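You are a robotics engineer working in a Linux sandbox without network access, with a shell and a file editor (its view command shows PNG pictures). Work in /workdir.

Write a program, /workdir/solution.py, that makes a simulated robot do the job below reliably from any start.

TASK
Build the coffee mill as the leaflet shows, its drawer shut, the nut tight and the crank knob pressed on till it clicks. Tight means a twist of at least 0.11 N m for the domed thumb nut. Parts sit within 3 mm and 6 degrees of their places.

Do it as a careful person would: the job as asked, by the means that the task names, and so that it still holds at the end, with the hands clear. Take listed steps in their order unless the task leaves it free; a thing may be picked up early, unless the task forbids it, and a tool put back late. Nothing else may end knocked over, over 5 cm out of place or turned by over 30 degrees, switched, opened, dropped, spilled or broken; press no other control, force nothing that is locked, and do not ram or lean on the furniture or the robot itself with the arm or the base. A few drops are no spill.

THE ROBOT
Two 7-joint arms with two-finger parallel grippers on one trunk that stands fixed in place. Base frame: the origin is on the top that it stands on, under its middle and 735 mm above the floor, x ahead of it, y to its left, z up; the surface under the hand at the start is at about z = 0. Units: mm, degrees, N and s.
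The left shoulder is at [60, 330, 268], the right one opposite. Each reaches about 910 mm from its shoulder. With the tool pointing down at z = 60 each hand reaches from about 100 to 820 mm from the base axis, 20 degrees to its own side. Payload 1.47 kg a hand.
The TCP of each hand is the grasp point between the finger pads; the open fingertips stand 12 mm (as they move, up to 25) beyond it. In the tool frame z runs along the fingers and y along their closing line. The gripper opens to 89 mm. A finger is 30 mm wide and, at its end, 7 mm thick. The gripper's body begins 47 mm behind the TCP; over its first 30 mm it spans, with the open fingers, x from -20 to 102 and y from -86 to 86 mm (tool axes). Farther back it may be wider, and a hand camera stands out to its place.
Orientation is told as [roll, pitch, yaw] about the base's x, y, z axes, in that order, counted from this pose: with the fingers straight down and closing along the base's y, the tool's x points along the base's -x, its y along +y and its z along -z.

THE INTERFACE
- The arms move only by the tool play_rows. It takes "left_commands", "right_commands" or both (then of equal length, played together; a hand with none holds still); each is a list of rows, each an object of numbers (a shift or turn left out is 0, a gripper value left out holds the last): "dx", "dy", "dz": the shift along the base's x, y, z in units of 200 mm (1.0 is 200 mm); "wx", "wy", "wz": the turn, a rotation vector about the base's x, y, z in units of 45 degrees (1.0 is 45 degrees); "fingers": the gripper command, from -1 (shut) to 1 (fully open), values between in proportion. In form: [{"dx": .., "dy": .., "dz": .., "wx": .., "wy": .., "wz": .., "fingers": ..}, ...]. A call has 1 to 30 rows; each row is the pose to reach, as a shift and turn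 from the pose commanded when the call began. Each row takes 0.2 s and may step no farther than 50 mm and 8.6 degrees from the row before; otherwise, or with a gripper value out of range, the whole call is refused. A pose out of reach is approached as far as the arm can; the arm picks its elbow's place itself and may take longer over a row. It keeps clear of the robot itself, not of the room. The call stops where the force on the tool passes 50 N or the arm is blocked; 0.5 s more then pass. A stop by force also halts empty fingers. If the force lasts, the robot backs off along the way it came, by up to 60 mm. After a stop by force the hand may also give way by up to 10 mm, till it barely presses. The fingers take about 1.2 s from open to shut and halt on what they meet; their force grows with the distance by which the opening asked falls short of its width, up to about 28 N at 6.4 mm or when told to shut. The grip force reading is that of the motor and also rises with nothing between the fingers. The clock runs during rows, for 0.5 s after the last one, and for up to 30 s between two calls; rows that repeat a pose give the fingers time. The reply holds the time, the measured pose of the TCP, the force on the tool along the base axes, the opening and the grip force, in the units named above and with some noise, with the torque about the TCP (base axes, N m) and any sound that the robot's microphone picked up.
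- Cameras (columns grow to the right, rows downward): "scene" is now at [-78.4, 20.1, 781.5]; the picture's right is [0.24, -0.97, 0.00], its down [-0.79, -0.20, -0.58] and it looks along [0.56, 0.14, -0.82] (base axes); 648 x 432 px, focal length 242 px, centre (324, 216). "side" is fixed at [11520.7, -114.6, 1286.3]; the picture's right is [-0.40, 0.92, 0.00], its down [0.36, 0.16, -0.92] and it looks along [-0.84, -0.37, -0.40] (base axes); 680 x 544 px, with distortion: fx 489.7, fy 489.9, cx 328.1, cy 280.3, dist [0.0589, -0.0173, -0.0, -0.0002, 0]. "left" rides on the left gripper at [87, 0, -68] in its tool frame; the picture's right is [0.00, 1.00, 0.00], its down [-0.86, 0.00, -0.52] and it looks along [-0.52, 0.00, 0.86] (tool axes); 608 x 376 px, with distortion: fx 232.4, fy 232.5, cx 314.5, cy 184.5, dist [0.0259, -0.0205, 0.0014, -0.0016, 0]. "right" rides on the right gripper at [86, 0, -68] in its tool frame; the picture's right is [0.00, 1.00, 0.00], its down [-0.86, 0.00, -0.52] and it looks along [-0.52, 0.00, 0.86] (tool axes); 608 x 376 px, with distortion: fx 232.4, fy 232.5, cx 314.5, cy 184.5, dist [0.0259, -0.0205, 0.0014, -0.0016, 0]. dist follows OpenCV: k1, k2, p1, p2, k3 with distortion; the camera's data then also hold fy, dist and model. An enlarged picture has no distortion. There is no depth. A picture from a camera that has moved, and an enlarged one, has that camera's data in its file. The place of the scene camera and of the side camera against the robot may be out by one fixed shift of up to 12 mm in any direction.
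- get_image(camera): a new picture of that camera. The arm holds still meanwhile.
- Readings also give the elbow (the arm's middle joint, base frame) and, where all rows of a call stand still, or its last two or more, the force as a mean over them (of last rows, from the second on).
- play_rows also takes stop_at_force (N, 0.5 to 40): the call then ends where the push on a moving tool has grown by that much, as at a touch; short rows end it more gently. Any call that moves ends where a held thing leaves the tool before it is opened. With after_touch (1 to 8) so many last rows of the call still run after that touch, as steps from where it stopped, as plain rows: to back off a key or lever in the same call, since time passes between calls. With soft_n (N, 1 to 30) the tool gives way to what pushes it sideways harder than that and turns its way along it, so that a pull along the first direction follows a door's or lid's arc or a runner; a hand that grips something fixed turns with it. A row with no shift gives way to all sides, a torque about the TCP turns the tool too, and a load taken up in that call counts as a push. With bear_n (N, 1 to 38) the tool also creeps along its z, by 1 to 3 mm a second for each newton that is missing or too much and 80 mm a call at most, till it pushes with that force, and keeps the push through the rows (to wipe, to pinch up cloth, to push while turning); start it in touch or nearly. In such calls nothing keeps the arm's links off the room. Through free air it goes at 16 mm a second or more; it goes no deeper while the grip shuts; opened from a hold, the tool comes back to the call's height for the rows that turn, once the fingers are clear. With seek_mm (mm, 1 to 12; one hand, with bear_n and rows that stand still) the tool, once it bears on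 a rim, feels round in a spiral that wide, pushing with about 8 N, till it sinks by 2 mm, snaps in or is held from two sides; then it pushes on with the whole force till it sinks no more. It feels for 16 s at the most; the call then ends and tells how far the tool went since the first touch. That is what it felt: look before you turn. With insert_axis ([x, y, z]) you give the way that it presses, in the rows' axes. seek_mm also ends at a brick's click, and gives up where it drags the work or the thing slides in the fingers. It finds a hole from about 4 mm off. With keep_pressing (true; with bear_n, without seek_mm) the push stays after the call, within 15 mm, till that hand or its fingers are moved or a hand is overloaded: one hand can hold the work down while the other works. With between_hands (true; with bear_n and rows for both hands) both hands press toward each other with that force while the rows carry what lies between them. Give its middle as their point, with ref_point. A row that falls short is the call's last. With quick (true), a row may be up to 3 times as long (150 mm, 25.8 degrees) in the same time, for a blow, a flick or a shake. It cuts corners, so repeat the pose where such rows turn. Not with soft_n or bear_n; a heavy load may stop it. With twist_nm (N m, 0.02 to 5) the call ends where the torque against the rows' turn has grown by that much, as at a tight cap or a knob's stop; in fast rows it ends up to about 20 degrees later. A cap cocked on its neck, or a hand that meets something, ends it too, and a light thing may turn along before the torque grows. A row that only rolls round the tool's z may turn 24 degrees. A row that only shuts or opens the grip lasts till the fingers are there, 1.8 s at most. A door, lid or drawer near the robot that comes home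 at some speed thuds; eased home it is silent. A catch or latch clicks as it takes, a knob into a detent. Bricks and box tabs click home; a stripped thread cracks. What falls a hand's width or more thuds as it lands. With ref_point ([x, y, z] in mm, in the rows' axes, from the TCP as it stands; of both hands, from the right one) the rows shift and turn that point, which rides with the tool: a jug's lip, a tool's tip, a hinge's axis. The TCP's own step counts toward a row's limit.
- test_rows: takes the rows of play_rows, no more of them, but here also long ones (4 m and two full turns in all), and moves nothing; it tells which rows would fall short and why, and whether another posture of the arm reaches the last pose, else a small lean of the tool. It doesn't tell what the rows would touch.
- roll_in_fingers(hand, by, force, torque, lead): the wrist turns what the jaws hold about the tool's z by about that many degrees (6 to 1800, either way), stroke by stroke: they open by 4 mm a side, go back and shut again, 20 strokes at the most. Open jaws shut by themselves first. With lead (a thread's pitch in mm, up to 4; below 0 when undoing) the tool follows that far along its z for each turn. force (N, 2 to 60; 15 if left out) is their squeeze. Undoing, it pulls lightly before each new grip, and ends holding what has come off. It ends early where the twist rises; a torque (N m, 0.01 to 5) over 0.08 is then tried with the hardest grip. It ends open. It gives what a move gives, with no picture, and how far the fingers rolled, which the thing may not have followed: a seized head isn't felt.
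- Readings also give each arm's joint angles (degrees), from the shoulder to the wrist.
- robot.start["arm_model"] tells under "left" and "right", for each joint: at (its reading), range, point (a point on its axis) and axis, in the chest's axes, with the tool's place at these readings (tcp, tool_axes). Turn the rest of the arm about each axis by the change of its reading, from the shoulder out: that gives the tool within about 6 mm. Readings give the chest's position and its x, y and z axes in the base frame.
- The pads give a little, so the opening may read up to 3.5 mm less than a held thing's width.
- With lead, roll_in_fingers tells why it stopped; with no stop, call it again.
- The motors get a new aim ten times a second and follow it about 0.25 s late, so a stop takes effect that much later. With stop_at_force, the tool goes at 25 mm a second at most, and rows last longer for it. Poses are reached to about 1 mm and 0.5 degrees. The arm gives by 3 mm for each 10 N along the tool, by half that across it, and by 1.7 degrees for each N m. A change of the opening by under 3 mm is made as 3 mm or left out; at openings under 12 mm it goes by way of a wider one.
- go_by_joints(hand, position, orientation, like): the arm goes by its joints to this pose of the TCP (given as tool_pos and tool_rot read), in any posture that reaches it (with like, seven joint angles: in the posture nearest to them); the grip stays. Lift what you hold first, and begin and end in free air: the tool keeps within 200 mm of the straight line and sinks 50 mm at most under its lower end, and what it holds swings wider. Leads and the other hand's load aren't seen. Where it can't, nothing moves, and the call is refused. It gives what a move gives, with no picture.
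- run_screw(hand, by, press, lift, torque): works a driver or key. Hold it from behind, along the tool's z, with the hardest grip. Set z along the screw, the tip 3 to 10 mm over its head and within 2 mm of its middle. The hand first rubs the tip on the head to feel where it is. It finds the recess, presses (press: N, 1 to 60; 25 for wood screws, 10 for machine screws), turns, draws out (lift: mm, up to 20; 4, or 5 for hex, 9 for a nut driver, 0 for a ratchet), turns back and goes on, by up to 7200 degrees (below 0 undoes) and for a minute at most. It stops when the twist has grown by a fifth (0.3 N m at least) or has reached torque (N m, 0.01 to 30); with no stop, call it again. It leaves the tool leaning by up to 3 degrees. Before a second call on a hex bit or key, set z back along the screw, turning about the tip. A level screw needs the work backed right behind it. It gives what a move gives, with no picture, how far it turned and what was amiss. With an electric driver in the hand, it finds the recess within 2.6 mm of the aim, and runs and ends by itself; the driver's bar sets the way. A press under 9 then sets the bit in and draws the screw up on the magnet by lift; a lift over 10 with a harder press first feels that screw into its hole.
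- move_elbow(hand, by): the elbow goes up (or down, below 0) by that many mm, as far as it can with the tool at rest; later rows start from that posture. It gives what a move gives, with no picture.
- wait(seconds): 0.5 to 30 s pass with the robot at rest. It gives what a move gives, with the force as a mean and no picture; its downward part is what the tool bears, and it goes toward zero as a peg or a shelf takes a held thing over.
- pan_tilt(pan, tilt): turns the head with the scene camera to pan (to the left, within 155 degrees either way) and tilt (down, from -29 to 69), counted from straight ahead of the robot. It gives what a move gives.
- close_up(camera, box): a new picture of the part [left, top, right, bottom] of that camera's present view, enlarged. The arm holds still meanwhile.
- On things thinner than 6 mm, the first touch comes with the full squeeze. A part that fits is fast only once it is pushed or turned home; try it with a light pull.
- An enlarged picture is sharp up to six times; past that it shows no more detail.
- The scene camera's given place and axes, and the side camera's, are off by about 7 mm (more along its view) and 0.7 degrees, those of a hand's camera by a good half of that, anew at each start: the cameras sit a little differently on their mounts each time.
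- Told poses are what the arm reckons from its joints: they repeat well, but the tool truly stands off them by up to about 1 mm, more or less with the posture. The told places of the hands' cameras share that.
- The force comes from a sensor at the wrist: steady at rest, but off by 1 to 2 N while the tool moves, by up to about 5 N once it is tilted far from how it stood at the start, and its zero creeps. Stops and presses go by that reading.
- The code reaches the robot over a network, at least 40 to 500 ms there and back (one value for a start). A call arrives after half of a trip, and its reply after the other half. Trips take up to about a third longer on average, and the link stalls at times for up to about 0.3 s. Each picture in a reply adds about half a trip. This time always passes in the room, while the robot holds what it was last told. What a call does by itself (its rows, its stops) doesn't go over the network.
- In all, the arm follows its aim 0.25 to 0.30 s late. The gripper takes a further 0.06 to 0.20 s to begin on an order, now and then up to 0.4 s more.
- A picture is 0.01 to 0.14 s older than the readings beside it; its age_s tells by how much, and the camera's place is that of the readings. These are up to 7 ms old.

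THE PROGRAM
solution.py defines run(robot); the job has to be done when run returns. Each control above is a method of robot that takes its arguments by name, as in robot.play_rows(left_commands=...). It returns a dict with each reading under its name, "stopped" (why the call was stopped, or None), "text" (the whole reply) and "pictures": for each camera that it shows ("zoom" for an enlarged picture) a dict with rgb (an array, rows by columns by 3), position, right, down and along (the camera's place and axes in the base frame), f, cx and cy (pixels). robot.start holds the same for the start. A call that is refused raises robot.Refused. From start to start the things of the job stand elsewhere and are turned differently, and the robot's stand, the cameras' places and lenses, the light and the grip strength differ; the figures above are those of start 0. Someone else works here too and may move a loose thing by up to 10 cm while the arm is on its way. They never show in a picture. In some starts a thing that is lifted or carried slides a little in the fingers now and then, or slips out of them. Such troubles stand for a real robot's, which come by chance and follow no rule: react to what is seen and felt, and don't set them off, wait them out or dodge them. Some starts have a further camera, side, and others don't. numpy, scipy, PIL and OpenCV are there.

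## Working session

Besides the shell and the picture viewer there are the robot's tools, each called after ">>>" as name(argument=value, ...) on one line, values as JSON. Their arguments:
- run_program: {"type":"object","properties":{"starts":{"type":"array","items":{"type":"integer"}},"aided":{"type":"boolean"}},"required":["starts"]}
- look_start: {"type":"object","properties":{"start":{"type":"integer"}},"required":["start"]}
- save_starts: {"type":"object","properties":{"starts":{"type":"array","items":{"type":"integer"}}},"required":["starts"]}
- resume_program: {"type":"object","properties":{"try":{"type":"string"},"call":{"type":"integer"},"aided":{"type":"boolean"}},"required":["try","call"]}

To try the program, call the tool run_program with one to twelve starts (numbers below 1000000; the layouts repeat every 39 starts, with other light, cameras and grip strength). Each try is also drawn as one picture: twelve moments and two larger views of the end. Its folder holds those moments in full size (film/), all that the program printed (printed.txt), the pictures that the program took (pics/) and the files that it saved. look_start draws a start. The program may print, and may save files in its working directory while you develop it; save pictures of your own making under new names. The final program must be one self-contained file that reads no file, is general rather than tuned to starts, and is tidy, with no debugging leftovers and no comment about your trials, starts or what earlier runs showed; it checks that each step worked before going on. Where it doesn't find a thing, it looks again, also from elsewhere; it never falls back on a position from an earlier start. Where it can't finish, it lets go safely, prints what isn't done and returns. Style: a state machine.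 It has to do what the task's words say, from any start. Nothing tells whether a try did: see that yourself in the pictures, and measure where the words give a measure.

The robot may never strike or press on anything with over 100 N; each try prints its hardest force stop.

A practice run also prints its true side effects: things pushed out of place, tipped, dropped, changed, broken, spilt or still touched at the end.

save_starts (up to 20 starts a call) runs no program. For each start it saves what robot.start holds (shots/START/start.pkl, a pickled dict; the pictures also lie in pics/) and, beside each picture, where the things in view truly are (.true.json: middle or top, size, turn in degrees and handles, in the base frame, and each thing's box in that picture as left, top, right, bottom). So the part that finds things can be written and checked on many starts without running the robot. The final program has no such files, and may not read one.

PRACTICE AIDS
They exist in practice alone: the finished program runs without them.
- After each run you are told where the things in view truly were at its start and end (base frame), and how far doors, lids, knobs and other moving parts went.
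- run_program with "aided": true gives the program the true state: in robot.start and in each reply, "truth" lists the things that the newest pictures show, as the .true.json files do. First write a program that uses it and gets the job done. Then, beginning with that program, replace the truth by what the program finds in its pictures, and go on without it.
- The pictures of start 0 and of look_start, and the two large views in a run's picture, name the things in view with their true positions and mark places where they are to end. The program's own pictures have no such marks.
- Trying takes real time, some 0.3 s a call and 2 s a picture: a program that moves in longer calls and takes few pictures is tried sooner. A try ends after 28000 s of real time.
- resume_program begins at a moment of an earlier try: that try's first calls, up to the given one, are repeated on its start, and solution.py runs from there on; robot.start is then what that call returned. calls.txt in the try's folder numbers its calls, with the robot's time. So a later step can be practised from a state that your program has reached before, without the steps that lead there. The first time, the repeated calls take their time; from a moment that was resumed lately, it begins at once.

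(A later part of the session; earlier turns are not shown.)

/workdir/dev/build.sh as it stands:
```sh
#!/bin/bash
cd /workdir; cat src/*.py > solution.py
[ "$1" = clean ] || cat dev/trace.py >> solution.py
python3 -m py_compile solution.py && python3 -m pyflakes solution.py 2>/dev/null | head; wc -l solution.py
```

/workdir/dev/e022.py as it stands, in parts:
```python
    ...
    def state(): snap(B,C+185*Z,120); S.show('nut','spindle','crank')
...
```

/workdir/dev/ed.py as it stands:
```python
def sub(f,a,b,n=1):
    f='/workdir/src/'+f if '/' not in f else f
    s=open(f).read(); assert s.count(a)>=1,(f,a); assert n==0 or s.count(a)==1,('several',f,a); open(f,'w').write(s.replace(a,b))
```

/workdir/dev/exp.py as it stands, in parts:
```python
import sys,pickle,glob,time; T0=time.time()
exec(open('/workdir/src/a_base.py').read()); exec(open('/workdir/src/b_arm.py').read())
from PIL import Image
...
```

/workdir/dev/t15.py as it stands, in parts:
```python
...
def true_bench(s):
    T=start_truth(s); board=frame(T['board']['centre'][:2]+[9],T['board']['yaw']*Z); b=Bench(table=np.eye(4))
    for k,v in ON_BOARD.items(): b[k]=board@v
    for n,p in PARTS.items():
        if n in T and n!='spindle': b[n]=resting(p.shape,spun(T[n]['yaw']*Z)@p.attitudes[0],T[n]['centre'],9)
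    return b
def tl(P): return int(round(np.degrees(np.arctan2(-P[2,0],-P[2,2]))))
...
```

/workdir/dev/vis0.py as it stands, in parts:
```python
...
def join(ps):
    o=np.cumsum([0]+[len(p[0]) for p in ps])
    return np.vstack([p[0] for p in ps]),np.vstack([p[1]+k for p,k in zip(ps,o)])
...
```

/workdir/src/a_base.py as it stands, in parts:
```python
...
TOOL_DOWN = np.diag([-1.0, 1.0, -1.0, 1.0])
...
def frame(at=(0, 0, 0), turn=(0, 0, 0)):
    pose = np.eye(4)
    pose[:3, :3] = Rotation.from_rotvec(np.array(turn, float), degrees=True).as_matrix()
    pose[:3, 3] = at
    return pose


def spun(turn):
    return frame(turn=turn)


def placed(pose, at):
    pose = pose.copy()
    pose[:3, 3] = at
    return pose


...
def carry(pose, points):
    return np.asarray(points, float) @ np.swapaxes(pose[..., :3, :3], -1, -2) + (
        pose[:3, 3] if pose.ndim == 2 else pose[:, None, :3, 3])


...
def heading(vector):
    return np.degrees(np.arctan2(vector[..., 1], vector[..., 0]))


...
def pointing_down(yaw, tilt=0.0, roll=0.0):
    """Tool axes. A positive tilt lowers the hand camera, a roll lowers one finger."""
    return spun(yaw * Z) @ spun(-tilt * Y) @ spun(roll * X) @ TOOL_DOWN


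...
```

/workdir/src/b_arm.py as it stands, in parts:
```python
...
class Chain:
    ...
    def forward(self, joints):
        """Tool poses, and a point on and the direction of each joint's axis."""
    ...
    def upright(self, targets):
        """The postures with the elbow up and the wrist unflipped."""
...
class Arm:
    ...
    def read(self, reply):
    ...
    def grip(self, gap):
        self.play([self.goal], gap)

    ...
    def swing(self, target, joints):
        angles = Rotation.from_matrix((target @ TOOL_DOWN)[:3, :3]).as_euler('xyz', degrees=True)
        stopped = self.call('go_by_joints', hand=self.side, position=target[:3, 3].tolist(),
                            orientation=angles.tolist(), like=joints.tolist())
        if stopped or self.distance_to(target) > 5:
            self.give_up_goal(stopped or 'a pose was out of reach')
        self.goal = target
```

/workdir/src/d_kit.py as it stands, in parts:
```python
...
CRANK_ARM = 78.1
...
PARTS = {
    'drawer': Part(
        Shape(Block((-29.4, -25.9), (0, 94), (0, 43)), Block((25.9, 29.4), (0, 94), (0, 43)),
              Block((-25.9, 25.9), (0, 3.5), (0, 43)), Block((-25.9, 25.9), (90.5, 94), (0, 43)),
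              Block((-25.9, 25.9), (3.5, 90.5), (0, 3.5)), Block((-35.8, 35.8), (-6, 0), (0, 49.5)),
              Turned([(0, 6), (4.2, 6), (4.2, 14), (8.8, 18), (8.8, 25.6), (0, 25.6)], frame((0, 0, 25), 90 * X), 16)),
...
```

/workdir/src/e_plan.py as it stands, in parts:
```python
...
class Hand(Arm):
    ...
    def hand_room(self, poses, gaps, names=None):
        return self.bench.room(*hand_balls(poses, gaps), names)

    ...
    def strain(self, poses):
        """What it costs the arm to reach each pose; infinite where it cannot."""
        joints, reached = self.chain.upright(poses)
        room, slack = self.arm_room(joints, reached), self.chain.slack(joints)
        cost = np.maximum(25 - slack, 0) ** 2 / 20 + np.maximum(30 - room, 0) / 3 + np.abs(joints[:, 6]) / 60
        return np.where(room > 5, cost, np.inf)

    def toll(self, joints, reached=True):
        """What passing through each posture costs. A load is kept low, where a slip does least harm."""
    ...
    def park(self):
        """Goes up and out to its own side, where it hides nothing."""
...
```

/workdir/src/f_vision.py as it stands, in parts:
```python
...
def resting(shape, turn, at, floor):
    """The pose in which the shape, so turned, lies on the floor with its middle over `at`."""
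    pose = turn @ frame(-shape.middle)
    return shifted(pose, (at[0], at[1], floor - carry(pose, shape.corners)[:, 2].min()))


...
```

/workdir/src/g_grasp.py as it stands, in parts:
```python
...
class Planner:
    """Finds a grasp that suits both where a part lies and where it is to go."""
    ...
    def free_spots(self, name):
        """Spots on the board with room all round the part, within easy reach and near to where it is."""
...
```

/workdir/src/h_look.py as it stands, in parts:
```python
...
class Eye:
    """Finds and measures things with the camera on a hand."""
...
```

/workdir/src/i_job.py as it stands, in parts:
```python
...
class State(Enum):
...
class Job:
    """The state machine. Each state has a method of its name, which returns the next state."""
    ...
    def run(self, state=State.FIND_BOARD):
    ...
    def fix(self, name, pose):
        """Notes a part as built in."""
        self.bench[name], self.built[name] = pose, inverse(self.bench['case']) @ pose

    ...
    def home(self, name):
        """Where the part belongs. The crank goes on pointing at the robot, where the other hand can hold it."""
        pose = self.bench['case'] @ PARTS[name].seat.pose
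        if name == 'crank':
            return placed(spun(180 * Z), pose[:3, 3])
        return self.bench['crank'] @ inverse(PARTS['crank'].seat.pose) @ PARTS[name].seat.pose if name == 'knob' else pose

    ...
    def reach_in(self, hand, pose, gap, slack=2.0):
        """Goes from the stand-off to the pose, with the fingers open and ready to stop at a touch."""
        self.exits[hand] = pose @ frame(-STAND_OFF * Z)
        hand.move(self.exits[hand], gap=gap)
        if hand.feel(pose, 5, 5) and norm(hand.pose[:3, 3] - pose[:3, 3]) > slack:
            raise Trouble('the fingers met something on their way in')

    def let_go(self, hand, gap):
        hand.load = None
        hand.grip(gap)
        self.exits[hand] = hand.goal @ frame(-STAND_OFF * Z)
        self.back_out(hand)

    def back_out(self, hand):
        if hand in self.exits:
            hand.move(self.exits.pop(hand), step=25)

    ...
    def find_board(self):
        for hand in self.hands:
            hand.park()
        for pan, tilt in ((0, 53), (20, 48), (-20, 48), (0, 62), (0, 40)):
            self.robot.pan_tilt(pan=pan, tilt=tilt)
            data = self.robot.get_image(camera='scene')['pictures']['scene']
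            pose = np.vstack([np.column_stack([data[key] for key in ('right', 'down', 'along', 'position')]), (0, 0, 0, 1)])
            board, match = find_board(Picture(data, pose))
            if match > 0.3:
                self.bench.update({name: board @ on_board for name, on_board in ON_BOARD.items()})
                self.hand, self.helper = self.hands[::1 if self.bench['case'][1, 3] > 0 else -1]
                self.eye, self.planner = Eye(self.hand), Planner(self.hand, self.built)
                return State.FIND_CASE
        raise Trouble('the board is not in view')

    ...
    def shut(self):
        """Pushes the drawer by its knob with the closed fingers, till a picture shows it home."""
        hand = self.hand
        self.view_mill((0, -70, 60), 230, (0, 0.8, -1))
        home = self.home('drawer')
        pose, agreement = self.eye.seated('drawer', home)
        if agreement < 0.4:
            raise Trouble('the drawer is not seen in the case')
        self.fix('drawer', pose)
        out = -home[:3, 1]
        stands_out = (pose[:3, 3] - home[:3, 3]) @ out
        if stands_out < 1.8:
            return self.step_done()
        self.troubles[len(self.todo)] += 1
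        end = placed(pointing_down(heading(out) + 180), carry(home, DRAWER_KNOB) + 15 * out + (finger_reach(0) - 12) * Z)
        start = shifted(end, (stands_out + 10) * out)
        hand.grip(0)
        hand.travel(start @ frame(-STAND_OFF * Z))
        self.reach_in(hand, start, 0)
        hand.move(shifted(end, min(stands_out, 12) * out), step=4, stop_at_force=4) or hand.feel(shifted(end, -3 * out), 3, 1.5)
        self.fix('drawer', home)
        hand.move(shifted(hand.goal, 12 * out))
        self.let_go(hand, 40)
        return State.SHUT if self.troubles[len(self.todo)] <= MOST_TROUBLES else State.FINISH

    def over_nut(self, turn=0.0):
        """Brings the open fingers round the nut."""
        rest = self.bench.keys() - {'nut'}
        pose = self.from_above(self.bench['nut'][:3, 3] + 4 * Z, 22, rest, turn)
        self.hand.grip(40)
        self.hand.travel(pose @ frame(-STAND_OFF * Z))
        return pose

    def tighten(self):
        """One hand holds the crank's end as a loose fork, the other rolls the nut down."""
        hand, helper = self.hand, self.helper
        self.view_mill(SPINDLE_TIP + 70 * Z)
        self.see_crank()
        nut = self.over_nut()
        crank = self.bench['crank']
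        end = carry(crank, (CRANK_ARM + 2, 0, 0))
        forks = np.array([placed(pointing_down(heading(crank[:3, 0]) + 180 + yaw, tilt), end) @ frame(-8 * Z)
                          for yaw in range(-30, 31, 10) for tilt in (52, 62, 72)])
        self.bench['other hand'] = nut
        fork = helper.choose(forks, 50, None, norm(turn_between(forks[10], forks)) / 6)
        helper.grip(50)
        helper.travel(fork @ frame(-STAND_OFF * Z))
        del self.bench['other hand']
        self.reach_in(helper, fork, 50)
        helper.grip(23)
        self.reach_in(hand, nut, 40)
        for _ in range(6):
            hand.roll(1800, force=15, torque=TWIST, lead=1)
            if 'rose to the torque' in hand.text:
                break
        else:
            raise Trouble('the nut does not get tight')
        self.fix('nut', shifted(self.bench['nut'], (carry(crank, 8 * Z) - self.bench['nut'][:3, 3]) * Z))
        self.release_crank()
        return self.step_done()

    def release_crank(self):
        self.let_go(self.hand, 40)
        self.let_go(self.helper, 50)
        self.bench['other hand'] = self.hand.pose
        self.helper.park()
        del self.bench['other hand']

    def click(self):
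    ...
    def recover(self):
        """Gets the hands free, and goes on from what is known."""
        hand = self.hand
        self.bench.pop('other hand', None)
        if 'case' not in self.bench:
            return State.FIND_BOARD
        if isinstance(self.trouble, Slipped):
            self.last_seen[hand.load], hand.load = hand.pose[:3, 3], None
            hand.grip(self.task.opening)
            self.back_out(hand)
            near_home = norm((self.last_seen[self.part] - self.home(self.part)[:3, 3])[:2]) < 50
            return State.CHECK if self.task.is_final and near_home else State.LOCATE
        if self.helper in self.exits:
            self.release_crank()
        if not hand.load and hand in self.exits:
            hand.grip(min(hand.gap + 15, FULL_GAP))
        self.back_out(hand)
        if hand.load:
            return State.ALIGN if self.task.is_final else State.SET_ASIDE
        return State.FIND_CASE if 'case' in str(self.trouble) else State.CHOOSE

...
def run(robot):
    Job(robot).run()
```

```bash
cd /workdir; cat > dev/dry.py <<'E'
exec(open('/workdir/dev/t15.py').read().split("if __name__")[0])
import traceback
class Dry(Fake):
    def __init__(s,n): super().__init__(n); s.state['stopped']=None; s.state['text']='rose to the torque snap'; s.job=None; s.moves=0
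    def play_rows(s,**k):
        r=super().play_rows(**k); h='left' if 'left_commands' in k else 'right'
        if s.state[h+'_finger_gap']<1 and s.job.task: s.state[h+'_finger_gap']=s.job.task.width-1
        return dict(s.state)
    def go_by_joints(s,**k): s.moves+=1; return super().go_by_joints(**k)
    def wait(s,**k): return dict(s.state)
    def roll_in_fingers(s,**k): return dict(s.state)
def dry(n,verbose=False):
    global print
    R=Dry(n); J=Job(R); R.job=J; t=time.time(); o=[]
    for h in J.hands: h.park()
    J.bench.update(true_bench(n)); J.hand,J.helper=J.hands[::1 if J.bench['case'][1,3]>0 else -1]; J.eye,J.planner=Eye(J.hand),Planner(J.hand,J.built); J.last_seen['case']=0
    E=J.eye; E.case=lambda *a:(J.bench['case'],1); E.spindle=lambda p,r:(p,1); E.crank=lambda p,t:(p,1); E.load=lambda:(J.hand.load_pose,1); E.loose=lambda n,p,r:(p,1)
    E.seated=lambda n,p:(J.bench[n] if n=='drawer' else p,1)
    plan=J.plan
    def plan2():
        out=plan(); k=J.task
        if out is State.PICK: o.append(('%s %d%s%s'%(k.name[:4],tl(J.bench[k.name]@k.grasp),'^%d'%k.lift if k.lift else '','n' if k.opening-k.width<15 else '')+('>%d'%tl(k.place@k.grasp) if k.name=='knob' else '')).join('[]' if not k.is_final else ('','')))
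        return out
    J.plan=plan2
    def locate():
        o.append('UNSEEN '+J.part); p=PARTS[J.part]; J.bench[J.part]=resting(p.shape,p.attitudes[0],J.planner.free_spots(J.part)[0],9); return State.PLAN
    J.locate=locate
    import builtins
    print=lambda *a: None if a[0].startswith(('Done','The coffee')) else o.append('!!'+' '.join(a))
    try: J.run(State.CHOOSE)
    except Exception: o.append(traceback.format_exc())
    print=builtins.print; print(n,J.hand.side[0],*o,'%d swings %.0fs'%(R.moves,time.time()-t),sep=' | ',flush=True)
for n in sys.argv[1:]: dry(int(n))
E
export OMP_NUM_THREADS=1 OPENBLAS_NUM_THREADS=1; python3 dev/dry.py 0 & python3 dev/dry.py 2; wait
```

```text
0 | l | draw 0^48 | spin 0 | cone -10^27 | ring -20^14 | hopp -10 | lid 10 | sett -30 | cran 20 | nut 0 | !!TIGHTEN: no free way was found | !!TIGHTEN: no free way was found | !!TIGHTEN: no free way was found | !!TIGHTEN: no free way was found | !!TIGHTEN: no free way was found | !!TIGHTEN: no free way was found | !!TIGHTEN: no free way was found | !!TIGHTEN: no free way was found | !!TIGHTEN: no free way was found | !!FINISH: no free way was found | !!Not done: tighten the nut; put on the knob; click the knob home; turn the crank as the leaflet shows; see that the drawer is still shut | 54 swings 31s
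2 | r | [sett 0] | draw 0^69 | spin 0 | cone -40^20 | ring -40^14 | hopp -10 | lid -30 | sett 0 | cran -60 | nut 0 | !!TIGHTEN: no free way was found | !!TIGHTEN: no free way was found | !!TIGHTEN: no free way was found | !!TIGHTEN: no free way was found | !!TIGHTEN: no free way was found | !!TIGHTEN: no free way was found | !!TIGHTEN: no free way was found | !!TIGHTEN: no free way was found | !!TIGHTEN: no free way was found | !!FINISH: no free way was found | !!Not done: tighten the nut; put on the knob; click the knob home; turn the crank as the leaflet shows; see that the drawer is still shut | 60 swings 49s
```

```bash
cd /workdir; cat > /tmp/t.py <<'E'
exec(open('/workdir/dev/dry.py').read().split("def dry(")[0])
for n in (0,2,3):
    R=Dry(n); J=Job(R); R.job=J
    for h in J.hands: h.park()
    J.bench.update(true_bench(n)); J.hand,J.helper=J.hands[::1 if J.bench['case'][1,3]>0 else -1]
    for k in PARTS:
        if k!='knob': J.fix(k,J.home(k))
    nut=J.over_nut(); print(J.hand.joints,nut[:3,3]); helper=J.helper
    crank=J.bench['crank']; end = carry(crank, (CRANK_ARM + 2, 0, 0))
    forks = np.array([placed(pointing_down(heading(crank[:3, 0]) + 180 + yaw, tilt), end) @ frame(-8 * Z) for yaw in range(-30, 31, 10) for tilt in (52, 62, 72)])
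    J.bench['other hand']=nut
    print(helper.strain(forks),helper.strain(forks@frame(-65*Z)),helper.hand_room(forks,50),sep='\n'); q,ok=helper.chain.upright(forks); print(q[9:12],ok, helper.joints)
    f=forks[10]@frame(-65*Z); (first,last),_=helper.chain.upright(np.array([helper.goal,f])); sw=np.linspace(first,last,12); print(helper.chain.forward(sw)[0][:,:3,3].round(),helper.toll(sw))
E
python3 /tmp/t.py
```

```text
[19.69  9.27  0.   96.08 -0.   74.64 -0.31] [555.   153.   220.92]
[ 2.69  1.36  1.03  2.65  1.31  0.94  2.75  1.27  0.86  3.91  1.24  0.8   5.77  1.49  0.74 12.73  3.89  0.67   inf 11.91  1.25]
[ 1.08  1.    0.93  1.1   0.98  0.87  1.13  0.96  0.82  1.16  0.95  0.77  1.2   0.92  0.71  3.24  0.87  0.62 18.71  5.61  0.48]
[ 7.58  7.89  8.44 12.17 12.39 12.76 14.68 14.75 14.81 15.02 15.09 15.15 14.68 14.75 14.81 12.17 12.39 12.76  5.69  7.89  8.44]
[[ 60.67  22.61   0.   107.37 -71.96  46.26 -67.63]
 [ 63.44  24.1    0.   109.16 -84.83  52.46 -55.26]
 [ 66.21  26.79   0.   110.38 -94.68  60.83 -45.44]] [ True  True  True  True  True  True  True  True  True  True  True  True  True  True  True  True  True  True  True  True  True] [-20.12 -27.55   0.   111.58  -0.01  95.98  -0.13]
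[[ 360. -440.  418.]
 [ 390. -432.  399.]
 [ 422. -415.  383.]
 [ 456. -388.  367.]
 [ 488. -350.  353.]
 [ 515. -299.  339.]
 [ 535. -237.  324.]
 [ 544. -166.  308.]
 [ 538.  -86.  289.]
 [ 514.   -3.  268.]
 [ 472.   78.  242.]
 [ 410.  153.  212.]] [  1.     1.     1.     1.     1.     1.     1.    55.59    inf 398.75    inf   1.  ]
[ 14.65   4.42   0.   102.14  -0.01  73.44   4.66] [ 545.   -203.    220.92]
[15.18  5.09  0.54  3.    0.9   0.67  1.2   0.95  0.76  1.17  0.98  0.83  1.15  1.    0.88  1.12  1.02  0.93  1.11  1.05  1.  ]
[11.89  3.4   0.56  1.55  0.93  0.68  1.23  0.97  0.77  1.2   1.    0.83  1.17  1.02  0.89  1.15  1.04  0.96  1.16  1.1   1.06]
[ 7.58  7.89  8.44 12.17 12.39 12.76 14.68 14.75 14.81 15.02 15.09 15.15 14.68 14.75 14.81 12.17 12.39 12.76  7.58  7.89  8.44]
[[ 64.53  29.51   0.    97.12 -67.69  50.26 -70.42]
 [ 67.03  30.94   0.    98.93 -80.27  55.57 -58.96]
 [ 69.49  33.52   0.   100.01 -90.35  62.97 -49.67]] [ True  True  True  True  True  True  True  True  True  True  True  True  True  True  True  True  True  True  True  True  True] [-20.13 -27.57   0.   111.6    0.    95.97  -0.13]
[[ 360.  440.  418.]
 [ 394.  430.  402.]
 [ 430.  409.  386.]
 [ 466.  378.  372.]
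 [ 500.  334.  358.]
 [ 528.  278.  344.]
 [ 547.  211.  328.]
 [ 554.  133.  311.]
 [ 544.   49.  292.]
 [ 516.  -39.  269.]
 [ 468. -125.  243.]
 [ 400. -203.  212.]] [  1.     1.     1.     1.     1.     1.     1.    40.73    inf 329.79    inf   1.  ]
[20.05  7.36  0.   98.51 -0.   74.12  0.05] [ 545.   -153.    220.92]
[19.79  5.83  0.45  5.01  0.86  0.59  1.13  0.88  0.68  1.12  0.91  0.75  1.09  0.93  0.8   1.06  0.94  0.85  1.03  0.95  0.89]
[17.05  4.74  0.49  2.7   0.87  0.62  1.19  0.92  0.71  1.15  0.94  0.77  1.12  0.95  0.82  1.09  0.97  0.86  1.07  0.99  0.92]
[ 5.69  7.89  8.44 12.17 12.39 12.76 14.68 14.75 14.81 15.02 15.09 15.15 14.68 14.75 14.81 12.17 12.39 12.76  7.58  7.89  8.44]
[[ 61.71  21.83   0.   108.43 -71.78  46.93 -66.9 ]
 [ 64.54  23.4    0.   110.15 -84.36  53.23 -54.77]
 [ 67.35  26.19   0.   111.3  -93.99  61.62 -45.13]] [ True  True  True  True  True  True  True  True  True  True  True  True  True  True  True  True  True  True  True  True  True] [-20.14 -27.55   0.   111.59   0.    95.96  -0.13]
[[ 360.  440.  418.]
 [ 390.  431.  399.]
 [ 422.  413.  382.]
 [ 454.  385.  366.]
 [ 485.  346.  352.]
 [ 512.  296.  338.]
 [ 531.  234.  323.]
 [ 538.  162.  307.]
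 [ 531.   83.  288.]
 [ 506.    1.  267.]
 [ 463.  -79.  241.]
 [ 400. -153.  212.]] [ 1.    1.    1.    1.    1.    1.    1.11 76.07   inf   inf   inf  1.  ]
```

```bash
cd /workdir; python3 - <<'E'
exec(open('/workdir/dev/ed.py').read())
sub('i_job.py','''        nut = self.over_nut()
        crank = self.bench['crank']
''','''        hand.park()
        crank = self.bench['crank']
''')
sub('i_job.py','''        self.bench['other hand'] = nut
''','')
sub('i_job.py','''        del self.bench['other hand']
        self.reach_in(helper, fork, 50)
        helper.grip(23)
        self.reach_in(hand, nut, 40)
''','''        self.reach_in(helper, fork, 50)
        helper.grip(23)
        self.bench['other hand'] = helper.pose
        self.reach_in(hand, self.over_nut(), 40)
''')
sub('i_job.py','''        self.let_go(self.hand, 40)
        self.let_go(self.helper, 50)
        self.bench['other hand'] = self.hand.pose
        self.helper.park()
        del self.bench['other hand']
''','''        self.hand.grip(40)
        self.back_out(self.hand)
        self.hand.park()
        self.bench.pop('other hand', None)
        self.let_go(self.helper, 50)
        self.helper.park()
''')
sub('i_job.py','''        self.bench.pop('other hand', None)
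        if 'case' not''','''        if 'case' not''')
sub('i_job.py','''        hand = self.hand
        self.back_out(hand)
        if hand.load:
            self.task''','''        hand = self.hand
        if self.helper in self.exits:
            self.release_crank()
        self.back_out(hand)
        if hand.load:
            self.task''')
E
export OMP_NUM_THREADS=1 OPENBLAS_NUM_THREADS=1; python3 dev/dry.py 0 6 & python3 dev/dry.py 2 8; wait
```

```text
0 | l | draw 0^48 | spin 0 | cone -10^27 | ring -20^14 | hopp -10 | lid 10 | sett -30 | cran 20 | nut 0 | knob -13>-90 | 53 swings 34s
2 | r | [sett 0] | draw 0^69 | spin 0 | cone -40^20 | ring -40^14 | hopp -10 | lid -30 | sett 0 | cran -60 | nut 0 | knob 17>-60 | 61 swings 49s
8 | l | [cran 0] | draw -40^55 | spin 0 | cone -20^20 | ring -40^14 | hopp -10 | lid 0 | sett 10 | cran 0 | nut 10 | knob -23>-100 | 55 swings 34s
6 | r | [nut -30] | [knob 3>3] | draw -30^48 | spin 0 | cone -40^20 | ring -40^14 | hopp -10 | lid -30 | sett 0 | [cran -30] | cran 0 | nut -10 | knob -7>70 | 71 swings 52s/workdir/src/e_plan.py:117: UserWarning: Gimbal lock detected. Setting third angle to zero since it is not possible to uniquely determine all angles.
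  return self.follow(way, target)
/workdir/dev/dry.py:9: UserWarning: Gimbal lock detected. Setting third angle to zero since it is not possible to uniquely determine all angles.
  def go_by_joints(s,**k): s.moves+=1; return super().go_by_joints(**k)
/workdir/dev/dry.py:6: UserWarning: Gimbal lock detected. Setting third angle to zero since it is not possible to uniquely determine all angles.
  r=super().play_rows(**k); h='left' if 'left_commands' in k else 'right'
```

```bash
cd /workdir; python3 - <<'E'
exec(open('/workdir/dev/ed.py').read())
sub('b_arm.py',"Rotation.from_matrix((target @ TOOL_DOWN)[:3, :3])","Rotation.from_matrix((spun(0.01 * (X + Y)) @ target @ TOOL_DOWN)[:3, :3])")
E
echo 5 > dev/until.txt; dev/build.sh
```

```text
1820 solution.py
```

>>> run_program(starts=[0,1,2,5], aided=true)

```text
start 0: the program ran to its end; ended at 292 s after 166 calls; force stops 0; side effects: none; picture: runs/030_start0/film.png
truly, at the start (base frame, mm): grounds drawer middle [578.0, 355.0, 34.0], turned -90.0 degrees; mill spindle middle [715.0, 108.0, 73.0], turned 180.0 degrees; cone burr middle [745.0, 62.0, 22.0], turned -176.0 degrees; ring burr middle [863.0, 302.0, 24.0], turned -93.0 degrees; bean hopper middle [385.0, 108.0, 31.0], turned 180.0 degrees; copper hopper lid middle [244.0, 122.0, 21.0], turned -94.0 degrees; setting ring middle [183.0, 219.0, 13.0], turned 13.0 degrees; mill crank middle [228.0, 336.0, 22.0], turned 139.0 degrees; domed thumb nut middle [657.0, 290.0, 19.0], turned 46.0 degrees; wooden crank knob middle [484.0, 296.0, 21.0], turned -92.0 degrees; coffee mill leaflet middle [555.0, -63.0, 142.0], turned 180.0 degrees; inlaid mill case middle [555.0, 152.0, 58.0], turned 180.0 degrees; coffee mill board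 middle [555.0, 108.0, 14.0], turned 180.0 degrees
truly, at the end (base frame, mm): grounds drawer middle [555.0, 171.0, 44.0], turned 180.0 degrees; mill spindle middle [501.0, 248.0, 17.0], turned -69.0 degrees; cone burr middle [745.0, 62.0, 22.0], turned -176.0 degrees; ring burr middle [863.0, 302.0, 24.0], turned -93.0 degrees; bean hopper middle [385.0, 108.0, 31.0], turned 180.0 degrees; copper hopper lid middle [244.0, 122.0, 21.0], turned -94.0 degrees; setting ring middle [183.0, 219.0, 13.0], turned 13.0 degrees; mill crank middle [228.0, 336.0, 22.0], turned 139.0 degrees; domed thumb nut middle [657.0, 290.0, 19.0], turned 46.0 degrees; wooden crank knob middle [484.0, 296.0, 21.0], turned -92.0 degrees; inlaid mill case middle [555.0, 152.0, 58.0], turned 180.0 degrees; coffee mill board middle [555.0, 108.0, 14.0], turned -180.0 degrees; coffee mill leaflet middle [555.0, -63.0, 142.0], turned 180.0 degrees
INSERT: the spindle met something above its place
INSERT: the spindle met something above its place
INSERT: the spindle met something above its place
INSERT: the spindle met something above its place
INSERT: the spindle met something above its place
INSERT: the spindle met something above its place
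INSERT: the spindle met something above its place
INSERT: the spindle met something above its place
INSERT: the spindle met something above its place
FINISH: the spindle slipped out of the fingers
Not done: set in the spindle; put on the cone burr; put on the ring burr

start 1: the program ran to its end; ended at 451 s after 201 calls; force stops 0; side effects: mill drawer is still touched; picture: runs/030_start1/film.png
truly, at the start (base frame, mm): grounds drawer middle [562.0, 282.0, 34.0], turned 106.0 degrees; mill spindle middle [715.0, 108.0, 73.0], turned 180.0 degrees; cone burr middle [857.0, 109.0, 22.0], turned 45.0 degrees; ring burr middle [755.0, 168.0, 24.0], turned -135.0 degrees; bean hopper middle [405.0, 125.0, 31.0], turned 20.0 degrees; copper hopper lid middle [241.0, 97.0, 21.0], turned 117.0 degrees; setting ring middle [244.0, 348.0, 13.0], turned 177.0 degrees; mill crank middle [376.0, 244.0, 26.0], turned 158.0 degrees; domed thumb nut middle [340.0, 361.0, 19.0], turned -2.0 degrees; wooden crank knob middle [274.0, 224.0, 21.0], turned -128.0 degrees; coffee mill leaflet middle [555.0, -63.0, 142.0], turned 180.0 degrees; inlaid mill case middle [555.0, 152.0, 58.0], turned 180.0 degrees; coffee mill board middle [555.0, 108.0, 14.0], turned 180.0 degrees
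truly, at the end (base frame, mm): grounds drawer middle [369.0, 442.0, 410.0], turned -70.0 degrees; mill spindle middle [715.0, 108.0, 73.0], turned 180.0 degrees; cone burr middle [857.0, 109.0, 22.0], turned 45.0 degrees; ring burr middle [755.0, 168.0, 24.0], turned -135.0 degrees; bean hopper middle [405.0, 125.0, 31.0], turned 20.0 degrees; copper hopper lid middle [241.0, 97.0, 21.0], turned 117.0 degrees; setting ring middle [244.0, 348.0, 13.0], turned 177.0 degrees; mill crank middle [376.0, 244.0, 26.0], turned 158.0 degrees; domed thumb nut middle [340.0, 361.0, 19.0], turned -2.0 degrees; wooden crank knob middle [274.0, 224.0, 21.0], turned -128.0 degrees
PICK: the fingers closed to 71.1 mm on the drawer
PICK: the fingers closed to 72.1 mm on the drawer
PICK: the fingers closed to 71.1 mm on the drawer
PICK: the fingers closed to 72.1 mm on the drawer
PICK: the fingers closed to 71.7 mm on the drawer
PICK: the fingers closed to 71.7 mm on the drawer
PICK: the fingers closed to 71.7 mm on the drawer
PICK: the fingers closed to 71.7 mm on the drawer
PICK: the fingers closed to 72.1 mm on the drawer
Not done: put in the drawer; shut the drawer; set in the spindle; put on the cone burr; put on the ring burr

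start 2: the program ran to its end; ended at 402 s after 273 calls; force stops 0; side effects: none; picture: runs/030_start2/film.png
truly, at the start (base frame, mm): grounds drawer middle [403.0, -336.0, 34.0], turned -92.0 degrees; mill spindle middle [385.0, -158.0, 73.0], turned 0.0 degrees; cone burr middle [215.0, -195.0, 22.0], turned -124.0 degrees; ring burr middle [285.0, -241.0, 24.0], turned 52.0 degrees; bean hopper middle [693.0, -175.0, 31.0], turned 72.0 degrees; copper hopper lid middle [866.0, -179.0, 21.0], turned -22.0 degrees; setting ring middle [592.0, -400.0, 13.0], turned -11.0 degrees; mill crank middle [898.0, -350.0, 22.0], turned 154.0 degrees; domed thumb nut middle [672.0, -327.0, 19.0], turned -170.0 degrees; wooden crank knob middle [630.0, -297.0, 21.0], turned -76.0 degrees; coffee mill leaflet middle [545.0, 13.0, 142.0], turned 0.0 degrees; inlaid mill case middle [545.0, -202.0, 58.0], turned 0.0 degrees; coffee mill board middle [545.0, -158.0, 14.0], turned 0.0 degrees
truly, at the end (base frame, mm): grounds drawer middle [551.0, -289.0, 41.0], turned 5.0 degrees; mill spindle middle [385.0, -158.0, 73.0], turned 0.0 degrees; cone burr middle [215.0, -195.0, 22.0], turned -124.0 degrees; ring burr middle [285.0, -241.0, 24.0], turned 52.0 degrees; bean hopper middle [693.0, -175.0, 31.0], turned 72.0 degrees; copper hopper lid middle [866.0, -179.0, 21.0], turned -22.0 degrees; setting ring middle [406.0, -238.0, 13.0], turned 65.0 degrees; mill crank middle [898.0, -350.0, 22.0], turned 154.0 degrees; domed thumb nut middle [672.0, -327.0, 19.0], turned -170.0 degrees; wooden crank knob middle [630.0, -297.0, 21.0], turned -76.0 degrees
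INSERT: the drawer caught 93 mm before its place
INSERT: the drawer caught 93 mm before its place
SHUT: the drawer is not seen in the case
SHUT: the drawer is not seen in the case
SHUT: the drawer is not seen in the case
SHUT: the drawer is not seen in the case
SHUT: the drawer is not seen in the case
SHUT: the drawer is not seen in the case
SHUT: the drawer is not seen in the case
SHUT: the drawer is not seen in the case
SHUT: the drawer is not seen in the case
Not done: shut the drawer; set in the spindle; put on the cone burr; put on the ring burr

start 5: the program ran to its end; ended at 327 s after 154 calls; force stops 0; side effects: none; picture: runs/030_start5/film.png
truly, at the start (base frame, mm): grounds drawer middle [545.0, -294.0, 34.0], turned -155.0 degrees; mill spindle middle [385.0, -108.0, 73.0], turned 0.0 degrees; cone burr middle [251.0, -124.0, 22.0], turned 64.0 degrees; ring burr middle [379.0, -277.0, 24.0], turned -106.0 degrees; bean hopper middle [715.0, -108.0, 31.0], turned 0.0 degrees; copper hopper lid middle [876.0, -49.0, 21.0], turned -118.0 degrees; setting ring middle [643.0, -334.0, 13.0], turned 9.0 degrees; mill crank middle [828.0, -212.0, 22.0], turned -149.0 degrees; domed thumb nut middle [639.0, -212.0, 19.0], turned 100.0 degrees; wooden crank knob middle [919.0, -279.0, 21.0], turned -146.0 degrees; coffee mill leaflet middle [545.0, 63.0, 142.0], turned 0.0 degrees; inlaid mill case middle [545.0, -152.0, 58.0], turned 0.0 degrees; coffee mill board middle [545.0, -108.0, 14.0], turned 0.0 degrees
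truly, at the end (base frame, mm): grounds drawer middle [545.0, -171.0, 44.0], turned 0.0 degrees; mill spindle middle [544.0, -153.0, 133.0], turned -16.0 degrees; cone burr middle [544.0, -153.0, 103.0], turned 85.0 degrees; ring burr middle [545.0, -153.0, 102.0], turned 29.0 degrees; bean hopper middle [715.0, -108.0, 31.0], turned 0.0 degrees; copper hopper lid middle [876.0, -49.0, 21.0], turned -118.0 degrees; setting ring middle [643.0, -334.0, 13.0], turned 9.0 degrees; mill crank middle [828.0, -212.0, 22.0], turned -149.0 degrees; domed thumb nut middle [639.0, -212.0, 19.0], turned 100.0 degrees; wooden crank knob middle [919.0, -279.0, 21.0], turned -146.0 degrees
The coffee mill is built.
```

```bash
cd /workdir; cat > dev/v.py <<'E'
import sys,cv2,glob,numpy as np
run=sys.argv[1]; d=glob.glob('/workdir/runs/%s'%run.replace('_','_start'))[0]; cols=int(sys.argv[2]); sc=float(sys.argv[3])
ims=[cv2.resize(cv2.imread('%s/v/%03d.jpg'%(d,int(n))),(int(608*sc),int(378*sc)),interpolation=cv2.INTER_AREA) for n in sys.argv[4:]]
while len(ims)%cols: ims.append(ims[0]*0)
cv2.imwrite('/tmp/a.png',np.vstack([np.hstack(ims[i:i+cols]) for i in range(0,len(ims),cols)]))
E
cut -c1-170 runs/030_start5/log.txt
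```

```text
FIND_BOARD None call 0 t0 real 0 cpu 0
    1 l play1 t1 [391.5 -9.1 399.8] [-0 0 0] F [0.1 -0.2 0.0] g 88.9 
    2 l go_b t5 [359.6 440.4 417.5] [0 0 -160] F [0.3 -0.2 0.1] g 88.9 
    3 r play1 t6 [358.0 -292.8 400.0] [0 -0 0] F [-0.1 0.1 -0.1] g 88.9 
    4 r go_b t10 [360.5 -440.3 417.9] [0 0 160] F [-0.1 0.0 -0.2] g 88.9 
FIND_CASE None call 6 t10 real 15 cpu 2
    7 r go_b t17 [544.7 -160.7 353.9] [-0 0 90] F [-0.3 0.0 0.3] g 88.9 
    8 r play1 t18 [544.8 -161.1 353.6] [-0 -0 90] F [-0.1 -0.1 -0.2] g 42.1 
  P2 case case 0.94 [544.7 -153.8 9.0] y-0.1 t0.0  | err [-0.3 -1.1 0.0] true y0.0 t0 0.4s
SURVEY None call 12 t18 real 28 cpu 3
    13 r go_b t27 [221.2 -267.4 334.4] [0 20 -150] F [0.2 -0.7 -0.3] g 42.1 
    16 r go_b t31 [468.9 -249.1 334.4] [0 20 -165] F [0.0 -0.6 -0.1] g 42.1 
    19 r go_b t35 [723.8 -249.4 335.1] [0 20 -165] F [0.1 -0.3 -0.6] g 42.1 
  survey drawer [546 -294] spindle [385 -109] cone [252 -123] ring burr [380 -276] hopper [716 -107] lid [878 -47] setting ring [645 -334] crank [829 -211] nut [640 -212]
CHOOSE None call 21 t35 real 82 cpu 23
PLAN None call 21 t35 real 82 cpu 23
  plan drawer final tilt -10>-10 lift 55 w 59 79 [] at [541 -284 56] to [545 -238 67]
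PICK drawer call 21 t35 real 83 cpu 24
    22 r play1 t60 [723.6 -249.4 335.2] [0 20 -165] F [0.0 -0.4 -0.5] g 78.8 
    23 r go_b t63 [536.1 -273.9 139.9] [0 10 115] F [0.0 0.2 -0.1] g 78.8 
    24 r play1 t64 [536.4 -273.4 120.1] [0 10 115] F [0.1 0.3 0.0] g 78.8 
  P6 loose drawer 0.76 [530.6 -263.5 9.3] y-154.9 t0.0  | err [0.1 -0.5 0.0] true y-155.0 t0 0.5s
    27 r play1 t67 [535.2 -273.4 119.9] [0 10 115] F [-0.1 0.2 -0.2] g 78.8 
    28 r play14f t71 [540.0 -284.2 55.6] [0 10 115] F [-0.2 0.4 -0.3] g 78.8 
    29 r play5 t73 [540.8 -283.9 55.9] [0 10 115] F [-0.4 0.2 -0.2] g 78.8 
    30 r play1 t75 [540.8 -284.0 55.8] [0 10 115] F [-0.2 0.0 -0.2] g 58.7 
    31 r play1 t76 [539.7 -283.7 75.7] [0 10 115] F [-0.3 0.4 -1.1] g 58.7 
ALIGN drawer call 31 t76 real 125 cpu 24
    32 r go_b t79 [546.1 -271.2 176.2] [4 4 163] F [0.0 0.1 -0.8] g 58.7 
    33 r go_b t81 [548.1 -251.0 186.9] [-1 2 -148] F [-0.3 -0.1 -0.8] g 58.7 
    34 r go_b t84 [548.2 -218.8 187.0] [0 10 -90] F [0.0 -0.3 -0.6] g 58.7 
  P7 load drawer 0.59 [547.5 -240.6 139.7] y-0.3 t1.4 moved [0.1 -0.3 0.0] [0.5 1.2 0.3] | err [-0.2 -0.0 0.3] true y0.0 t0 0.4s
  P8 case case 0.97 [544.8 -152.4 9.0] y-0.1 t0.0  | err [-0.2 0.3 0.0] true y0.0 t0 0.4s
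    39 r play3 t90 [549.8 -276.6 187.0] [0 9 -90] F [0.2 -0.1 -0.7] g 58.7 
    40 r play2 t91 [544.2 -296.6 166.9] [1 9 -90] F [0.0 -0.1 -0.7] g 58.7 
    41 r go_b t93 [544.5 -296.6 66.8] [1 9 -90] F [-0.1 -0.2 -0.7] g 58.7 
INSERT drawer call 41 t93 real 152 cpu 26
    42 r play4f t94 [544.7 -280.3 67.3] [1 9 -90] F [0.1 -0.4 -0.7] g 58.7 
    43 r play5 t96 [545.0 -280.7 66.7] [1 9 -90] F [0.0 -0.2 -0.7] g 58.7 
    44 r play22f t102 [545.5 -236.5 67.4] [0 9 -90] F [0.1 -1.5 0.8] g 58.7 
    45 r play1 t103 [545.4 -236.4 67.4] [1 9 -90] F [0.1 -0.5 -0.2] g 79.2 
    46 r play3 t104 [544.0 -246.7 131.9] [1 9 -90] F [0.1 -0.2 -0.3] g 79.2 
CHECK drawer call 46 t104 real 169 cpu 26
    47 r play1 t106 [544.2 -246.4 151.2] [1 9 -90] F [0.0 -0.5 -0.1] g 79.2 
    48 r go_b t109 [543.5 -237.6 171.6] [-14 1 -177] F [0.3 -0.7 -0.1] g 79.2 
    49 r go_b t112 [544.5 -226.5 153.2] [-0 -20 90] F [0.2 -0.9 0.1] g 79.2 
  P9 case case 0.91 [544.8 -152.6 9.0] y-0.1 t0.1  | err [-0.2 0.2 0.0] true y0.0 t0 0.4s
  P10 seated drawer 0.73 [545.2 -261.4 18.6] y-0.1 t1.7  | err [-0.1 -0.9 1.2] true y0.0 t3 0.4s
## Done: put in the drawer
CHOOSE drawer call 53 t112 real 184 cpu 27
SHUT drawer call 53 t112 real 184 cpu 27
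    54 r go_b t118 [544.8 -256.6 218.9] [-0 -20 90] F [0.4 -0.8 0.0] g 79.2 
  P11 case case 0.95 [544.6 -153.5 9.0] y-0.1 t0.1  | err [-0.4 -0.7 -0.0] true y0.0 t0 0.4s
  P12 seated drawer 0.76 [545.2 -261.4 19.3] y-0.2 t2.5  | err [-0.1 -1.3 2.5] true y0.0 t3 0.4s
    59 r play1 t124 [544.7 -256.5 218.3] [-0 -20 90] F [0.3 -0.5 -0.1] g 0.0 
    60 r go_b t127 [544.2 -311.7 123.1] [0 -0 90] F [0.0 -0.2 0.0] g 0.0 
    61 r play1 t128 [544.2 -311.7 123.0] [0 -0 90] F [0.0 -0.2 0.0] g 0.0 
    62 r play14f t132 [544.5 -312.0 57.8] [0 -0 90] F [-0.2 0.0 -0.1] g 0.0 
    63 r play14f t136 [544.8 -258.3 57.6] [0 -0 90] F [0.0 0.0 -0.1] g 0.0 
    64 r play10f t139 [544.8 -245.9 57.5] [0 -0 90] F [0.0 -0.9 -0.1] g 0.0 TOUCH
    65 r play1 t140 [544.4 -257.2 57.3] [0 -0 90] F [-0.2 0.2 0.0] g 0.0 
    66 r play1 t142 [544.4 -257.5 57.2] [0 -0 90] F [-0.1 0.3 -0.1] g 40.0 
    67 r play3 t143 [544.2 -257.8 122.7] [0 -0 90] F [-0.2 0.0 -0.3] g 40.0 
SHUT drawer call 67 t143 real 221 cpu 28
    68 r go_b t145 [544.4 -257.7 217.9] [0 -20 90] F [0.3 -1.0 -0.1] g 40.0 
  P13 case case 0.94 [544.7 -153.3 9.0] y0.0 t0.1  | err [-0.3 -0.4 -0.0] true y0.0 t0 0.4s
  P14 seated drawer 0.82 [544.8 -206.1 20.4] y0.1 t0.8  | err [-0.2 -0.6 0.6] true y0.0 t0 0.4s
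## Done: shut the drawer
CHOOSE drawer call 72 t145 real 228 cpu 29
PLAN drawer call 72 t145 real 228 cpu 29
  plan spindle final tilt 0>0 lift 0.0 w 10 30 [] at [385 -109 121] to [545 -153 181]
PICK spindle call 72 t145 real 234 cpu 35
    73 r play1 t156 [544.5 -257.7 218.1] [0 -20 90] F [0.2 -1.0 -0.2] g 29.9 
    74 r go_b t159 [394.1 -114.0 205.7] [-1 -0 -157] F [0.1 0.0 0.2] g 29.9 
    75 r play1 t160 [384.8 -109.2 186.0] [0 -0 -150] F [-0.2 -0.2 0.1] g 29.9 
  P15 loose spindle 0.84 [385.3 -107.8 27.0] y1.0 t0.1  | err [0.2 0.1 0.5] true y0.0 t0 0.4s
    78 r play1 t163 [384.7 -108.0 186.2] [0 -0 -149] F [-0.3 -0.2 0.0] g 29.9 
    79 r play14f t167 [385.3 -108.1 121.0] [0 -0 -149] F [0.2 -0.3 0.2] g 29.9 
    80 r play5 t169 [385.3 -108.3 120.7] [0 -0 -149] F [0.0 -0.1 0.1] g 29.9 
    81 r play1 t171 [385.2 -108.2 120.7] [0 -0 -149] F [0.2 0.2 0.1] g 10.1 
    82 r play2 t172 [385.3 -108.2 150.7] [0 -0 -149] F [0.0 -0.2 -0.6] g 10.1 
ALIGN spindle call 82 t172 real 260 cpu 35
    83 r go_b t174 [470.8 -136.0 250.9] [0 0 -160] F [0.0 -0.1 -0.7] g 10.1 
    84 r play2 t176 [505.4 -161.5 268.1] [0 0 -165] F [-0.1 -0.2 -0.5] g 10.1 
  P16 load spindle 0.88 [505.4 -161.1 174.3] y-14.0 t1.3 moved [-1.4 -0.0 -0.1] [0.2 1.3 -0.8] | err [-0.6 0.5 -0.2] true y-16.0 t0 0.4s
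  P17 case case 0.98 [545.6 -152.6 9.0] y-0.0 t0.1  | err [0.6 0.2 -0.0] true y0.0 t0 0.4s
    89 r play3 t182 [546.8 -150.5 238.9] [0 -1 -166] F [0.0 0.1 -0.7] g 10.1 
INSERT spindle call 89 t182 real 277 cpu 36
    90 r play8f t185 [546.9 -152.0 202.1] [0 -1 -166] F [-0.1 -0.2 -0.6] g 10.1 
    91 r play5 t187 [547.2 -152.0 201.4] [0 -1 -166] F [-0.1 -0.2 -0.7] g 10.1 
    92 r play12f t191 [547.1 -152.2 180.7] [0 -1 -166] F [0.0 -0.1 0.3] g 10.1 TOUCH
    93 r play1 t192 [547.1 -152.2 180.7] [0 -1 -166] F [0.1 -0.1 0.0] g 29.9 
    94 r play3 t194 [548.3 -151.1 245.5] [0 -1 -166] F [-0.1 -0.1 -0.1] g 29.9 
CHECK spindle call 94 t194 real 295 cpu 36
  P18 case case 0.84 [545.2 -152.7 9.0] y0.1 t0.1  | err [0.2 0.1 0.0] true y0.0 t0 0.4s
  P19 seated spindle 0.79 [545.0 -152.3 86.5] y-15.0 t0.2  | err [-0.1 0.5 -0.0] true y-17.0 t0 0.4s
## Done: set in the spindle
CHOOSE spindle call 98 t194 real 302 cpu 37
PLAN spindle call 98 t194 real 302 cpu 37
  plan cone final tilt -30>-30 lift 20 w 21.5 41.5 [] at [240 -112 43] to [531 -144 144]
PICK cone call 98 t194 real 316 cpu 51
    99 r play1 t214 [548.4 -151.2 245.5] [0 -1 -166] F [-0.2 -0.1 -0.1] g 40.7 
    100 r play2 t215 [527.3 -133.8 258.8] [3 -2 -170] F [-0.1 -0.1 0.1] g 40.7 
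    101 r go_b t218 [307.5 -64.0 238.9] [14 18 153] F [-0.2 0.5 -0.4] g 40.7 
    102 r go_b t220 [217.0 -89.0 138.5] [0 30 135] F [-0.1 0.4 -0.4] g 40.7 
    103 r play2 t221 [216.8 -88.8 99.0] [0 30 135] F [-0.3 0.3 -0.5] g 40.7 
  P20 loose cone 0.76 [251.0 -124.1 9.1] y-0.3 t0.1  | err [-0.0 -0.0 -0.4] true y64.0 t0 0.4s
    106 r play1 t225 [217.0 -89.1 99.1] [0 30 135] F [-0.2 0.3 -0.3] g 40.7 
    107 r play14f t228 [240.1 -112.8 43.1] [0 30 135] F [-0.3 0.4 -0.5] g 40.7 
    108 r play5 t230 [239.9 -112.6 42.9] [0 30 135] F [-0.1 0.2 -0.6] g 40.7 
    109 r play1 t232 [239.8 -112.6 42.9] [0 30 135] F [-0.2 0.2 -0.5] g 21.2 
    110 r play1 t233 [240.1 -113.7 62.6] [0 30 135] F [-0.4 0.3 -1.2] g 21.2 
ALIGN cone call 110 t233 real 355 cpu 51
    111 r go_b t236 [515.0 -133.4 278.0] [0 30 150] F [-0.1 -0.1 -1.2] g 21.2 
  P21 load cone 1.00 [528.5 -140.8 244.2] y14.4 t0.4 moved [-0.4 -0.1 -0.1] [-0.4 0.5 0.7] | err [-0.6 0.2 0.7] true y79.0 t0 0.4s
  P22 case case 0.98 [545.6 -153.4 9.0] y0.0 t0.1  | err [0.6 -0.5 0.0] true y0.0 t0 0.4s
  P23 spindle spindle 0.89 [546.6 -152.2 87.0] y70.4 t0.6  | err [1.2 0.6 0.5] true y-17.0 t0 0.4s
    118 r play2 t244 [532.0 -145.0 247.8] [0 30 151] F [-0.2 0.1 -1.0] g 20.9 
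INSERT cone call 118 t244 real 375 cpu 53
    119 r play3f t245 [532.0 -144.6 234.7] [0 30 151] F [0.0 0.2 -1.0] g 20.9 
    120 r play5 t247 [532.0 -145.2 234.9] [0 30 151] F [-0.2 0.2 -1.0] g 20.5 
    121 r play30f t254 [532.3 -145.1 174.3] [0 30 151] F [-0.2 0.2 -1.1] g 20.5 
    122 r play15f t258 [532.1 -145.3 144.5] [0 30 151] F [-0.5 -0.1 -0.9] g 20.5 
    123 r play1 t260 [532.0 -145.2 144.4] [0 30 151] F [-0.2 0.0 -0.4] g 41.8 
    124 r play3 t261 [503.9 -129.4 200.5] [0 30 151] F [0.0 0.1 -0.7] g 41.8 
CHECK cone call 124 t261 real 406 cpu 53
  P24 case case 0.98 [545.0 -153.1 9.1] y-0.1 t0.1  | err [-0.1 -0.2 0.1] true y0.0 t0 0.4s
  P25 seated cone 0.96 [543.9 -153.0 93.2] y14.9 t0.2  | err [-0.0 0.1 2.7] true y85.0 t0 0.4s
## Done: put on the cone burr
CHOOSE cone call 128 t261 real 411 cpu 54
PLAN cone call 128 t261 real 411 cpu 54
  plan ring burr final tilt -40>-40 lift 14 w 40 60 [] at [374 -265 48] to [542 -165 140]
PICK ring burr call 128 t261 real 424 cpu 66
    129 r play1 t280 [504.0 -129.3 200.6] [0 30 151] F [0.0 0.2 -0.7] g 59.8 
    130 r play2 t281 [481.2 -139.7 238.6] [1 30 147] F [-0.3 0.2 -0.5] g 59.8 
    131 r go_b t283 [353.1 -229.1 98.2] [-0 40 120] F [-0.1 0.8 -0.7] g 59.8 
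  P26 loose ring burr 0.83 [379.0 -277.1 9.1] y-3.0 t0.1  | err [0.0 -0.1 0.1] true y-106.0 t0 0.4s
    134 r play1 t286 [354.7 -227.7 98.2] [0 40 117] F [-0.3 0.8 -0.7] g 59.8 
    135 r play14f t290 [373.3 -265.5 48.8] [0 40 117] F [-0.3 0.9 -0.7] g 59.8 
    136 r play5 t292 [373.2 -265.8 48.7] [0 40 117] F [-0.3 0.9 -0.6] g 59.8 
    137 r play1 t294 [373.2 -265.7 48.7] [0 40 117] F [0.0 1.2 -0.4] g 38.9 
    138 r play1 t295 [372.6 -265.7 68.0] [0 40 117] F [-0.2 0.9 -1.9] g 38.9 
ALIGN ring burr call 138 t295 real 455 cpu 66
    139 r go_b t302 [517.5 -219.4 323.4] [0 40 -105] F [0.5 -1.4 -1.6] g 38.9 
  P27 load ring burr 0.92 [522.1 -207.3 284.0] y134.3 t2.7 moved [-0.5 0.2 0.2] [-2.1 0.8 -1.3] | err [0.4 -0.3 3.0] true y30.0 t0 0.4s
  P28 case case 0.97 [544.8 -151.9 9.1] y0.1 t0.1  | err [-0.2 1.0 0.1] true y0.0 t0 0.4s
    144 r go_b t307 [542.6 -163.3 254.6] [-3 39 -106] F [0.4 -1.3 -1.7] g 38.9 
INSERT ring burr call 144 t307 real 479 cpu 68
    145 r play21f t313 [541.7 -162.7 152.3] [-3 39 -106] F [0.5 -1.5 -1.7] g 38.9 
    146 r play5 t314 [541.9 -164.0 152.4] [-3 39 -106] F [0.9 -1.2 -1.6] g 38.9 
    147 r play5f t316 [542.5 -164.0 141.9] [-3 39 -106] F [2.6 -3.1 -0.6] g 38.9 
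    148 r play1 t318 [541.6 -163.2 141.0] [-3 39 -107] F [0.3 -1.4 -0.1] g 60.5 
    149 r play3 t320 [533.4 -204.0 191.5] [-3 39 -107] F [0.3 -1.3 -0.2] g 60.5 
CHECK ring burr call 149 t320 real 501 cpu 68
  P29 case case 0.91 [544.5 -152.9 9.1] y0.1 t0.1  | err [-0.5 -0.1 0.1] true y0.0 t0 0.4s
  P30 seated ring burr 1.00 [544.4 -152.4 86.9] y133.6 t0.4  | err [-0.6 0.6 -0.1] true y29.0 t0 0.4s
## Done: put on the ring burr
CHOOSE ring burr call 153 t320 real 507 cpu 68
FINISH ring burr call 153 t320 real 507 cpu 68
    154 r go_b t327 [359.8 -440.4 418.0] [0 0 160] F [-0.2 -0.3 0.0] g 60.5 
## The coffee mill is built.
END t327 real 510 cpu 68
```

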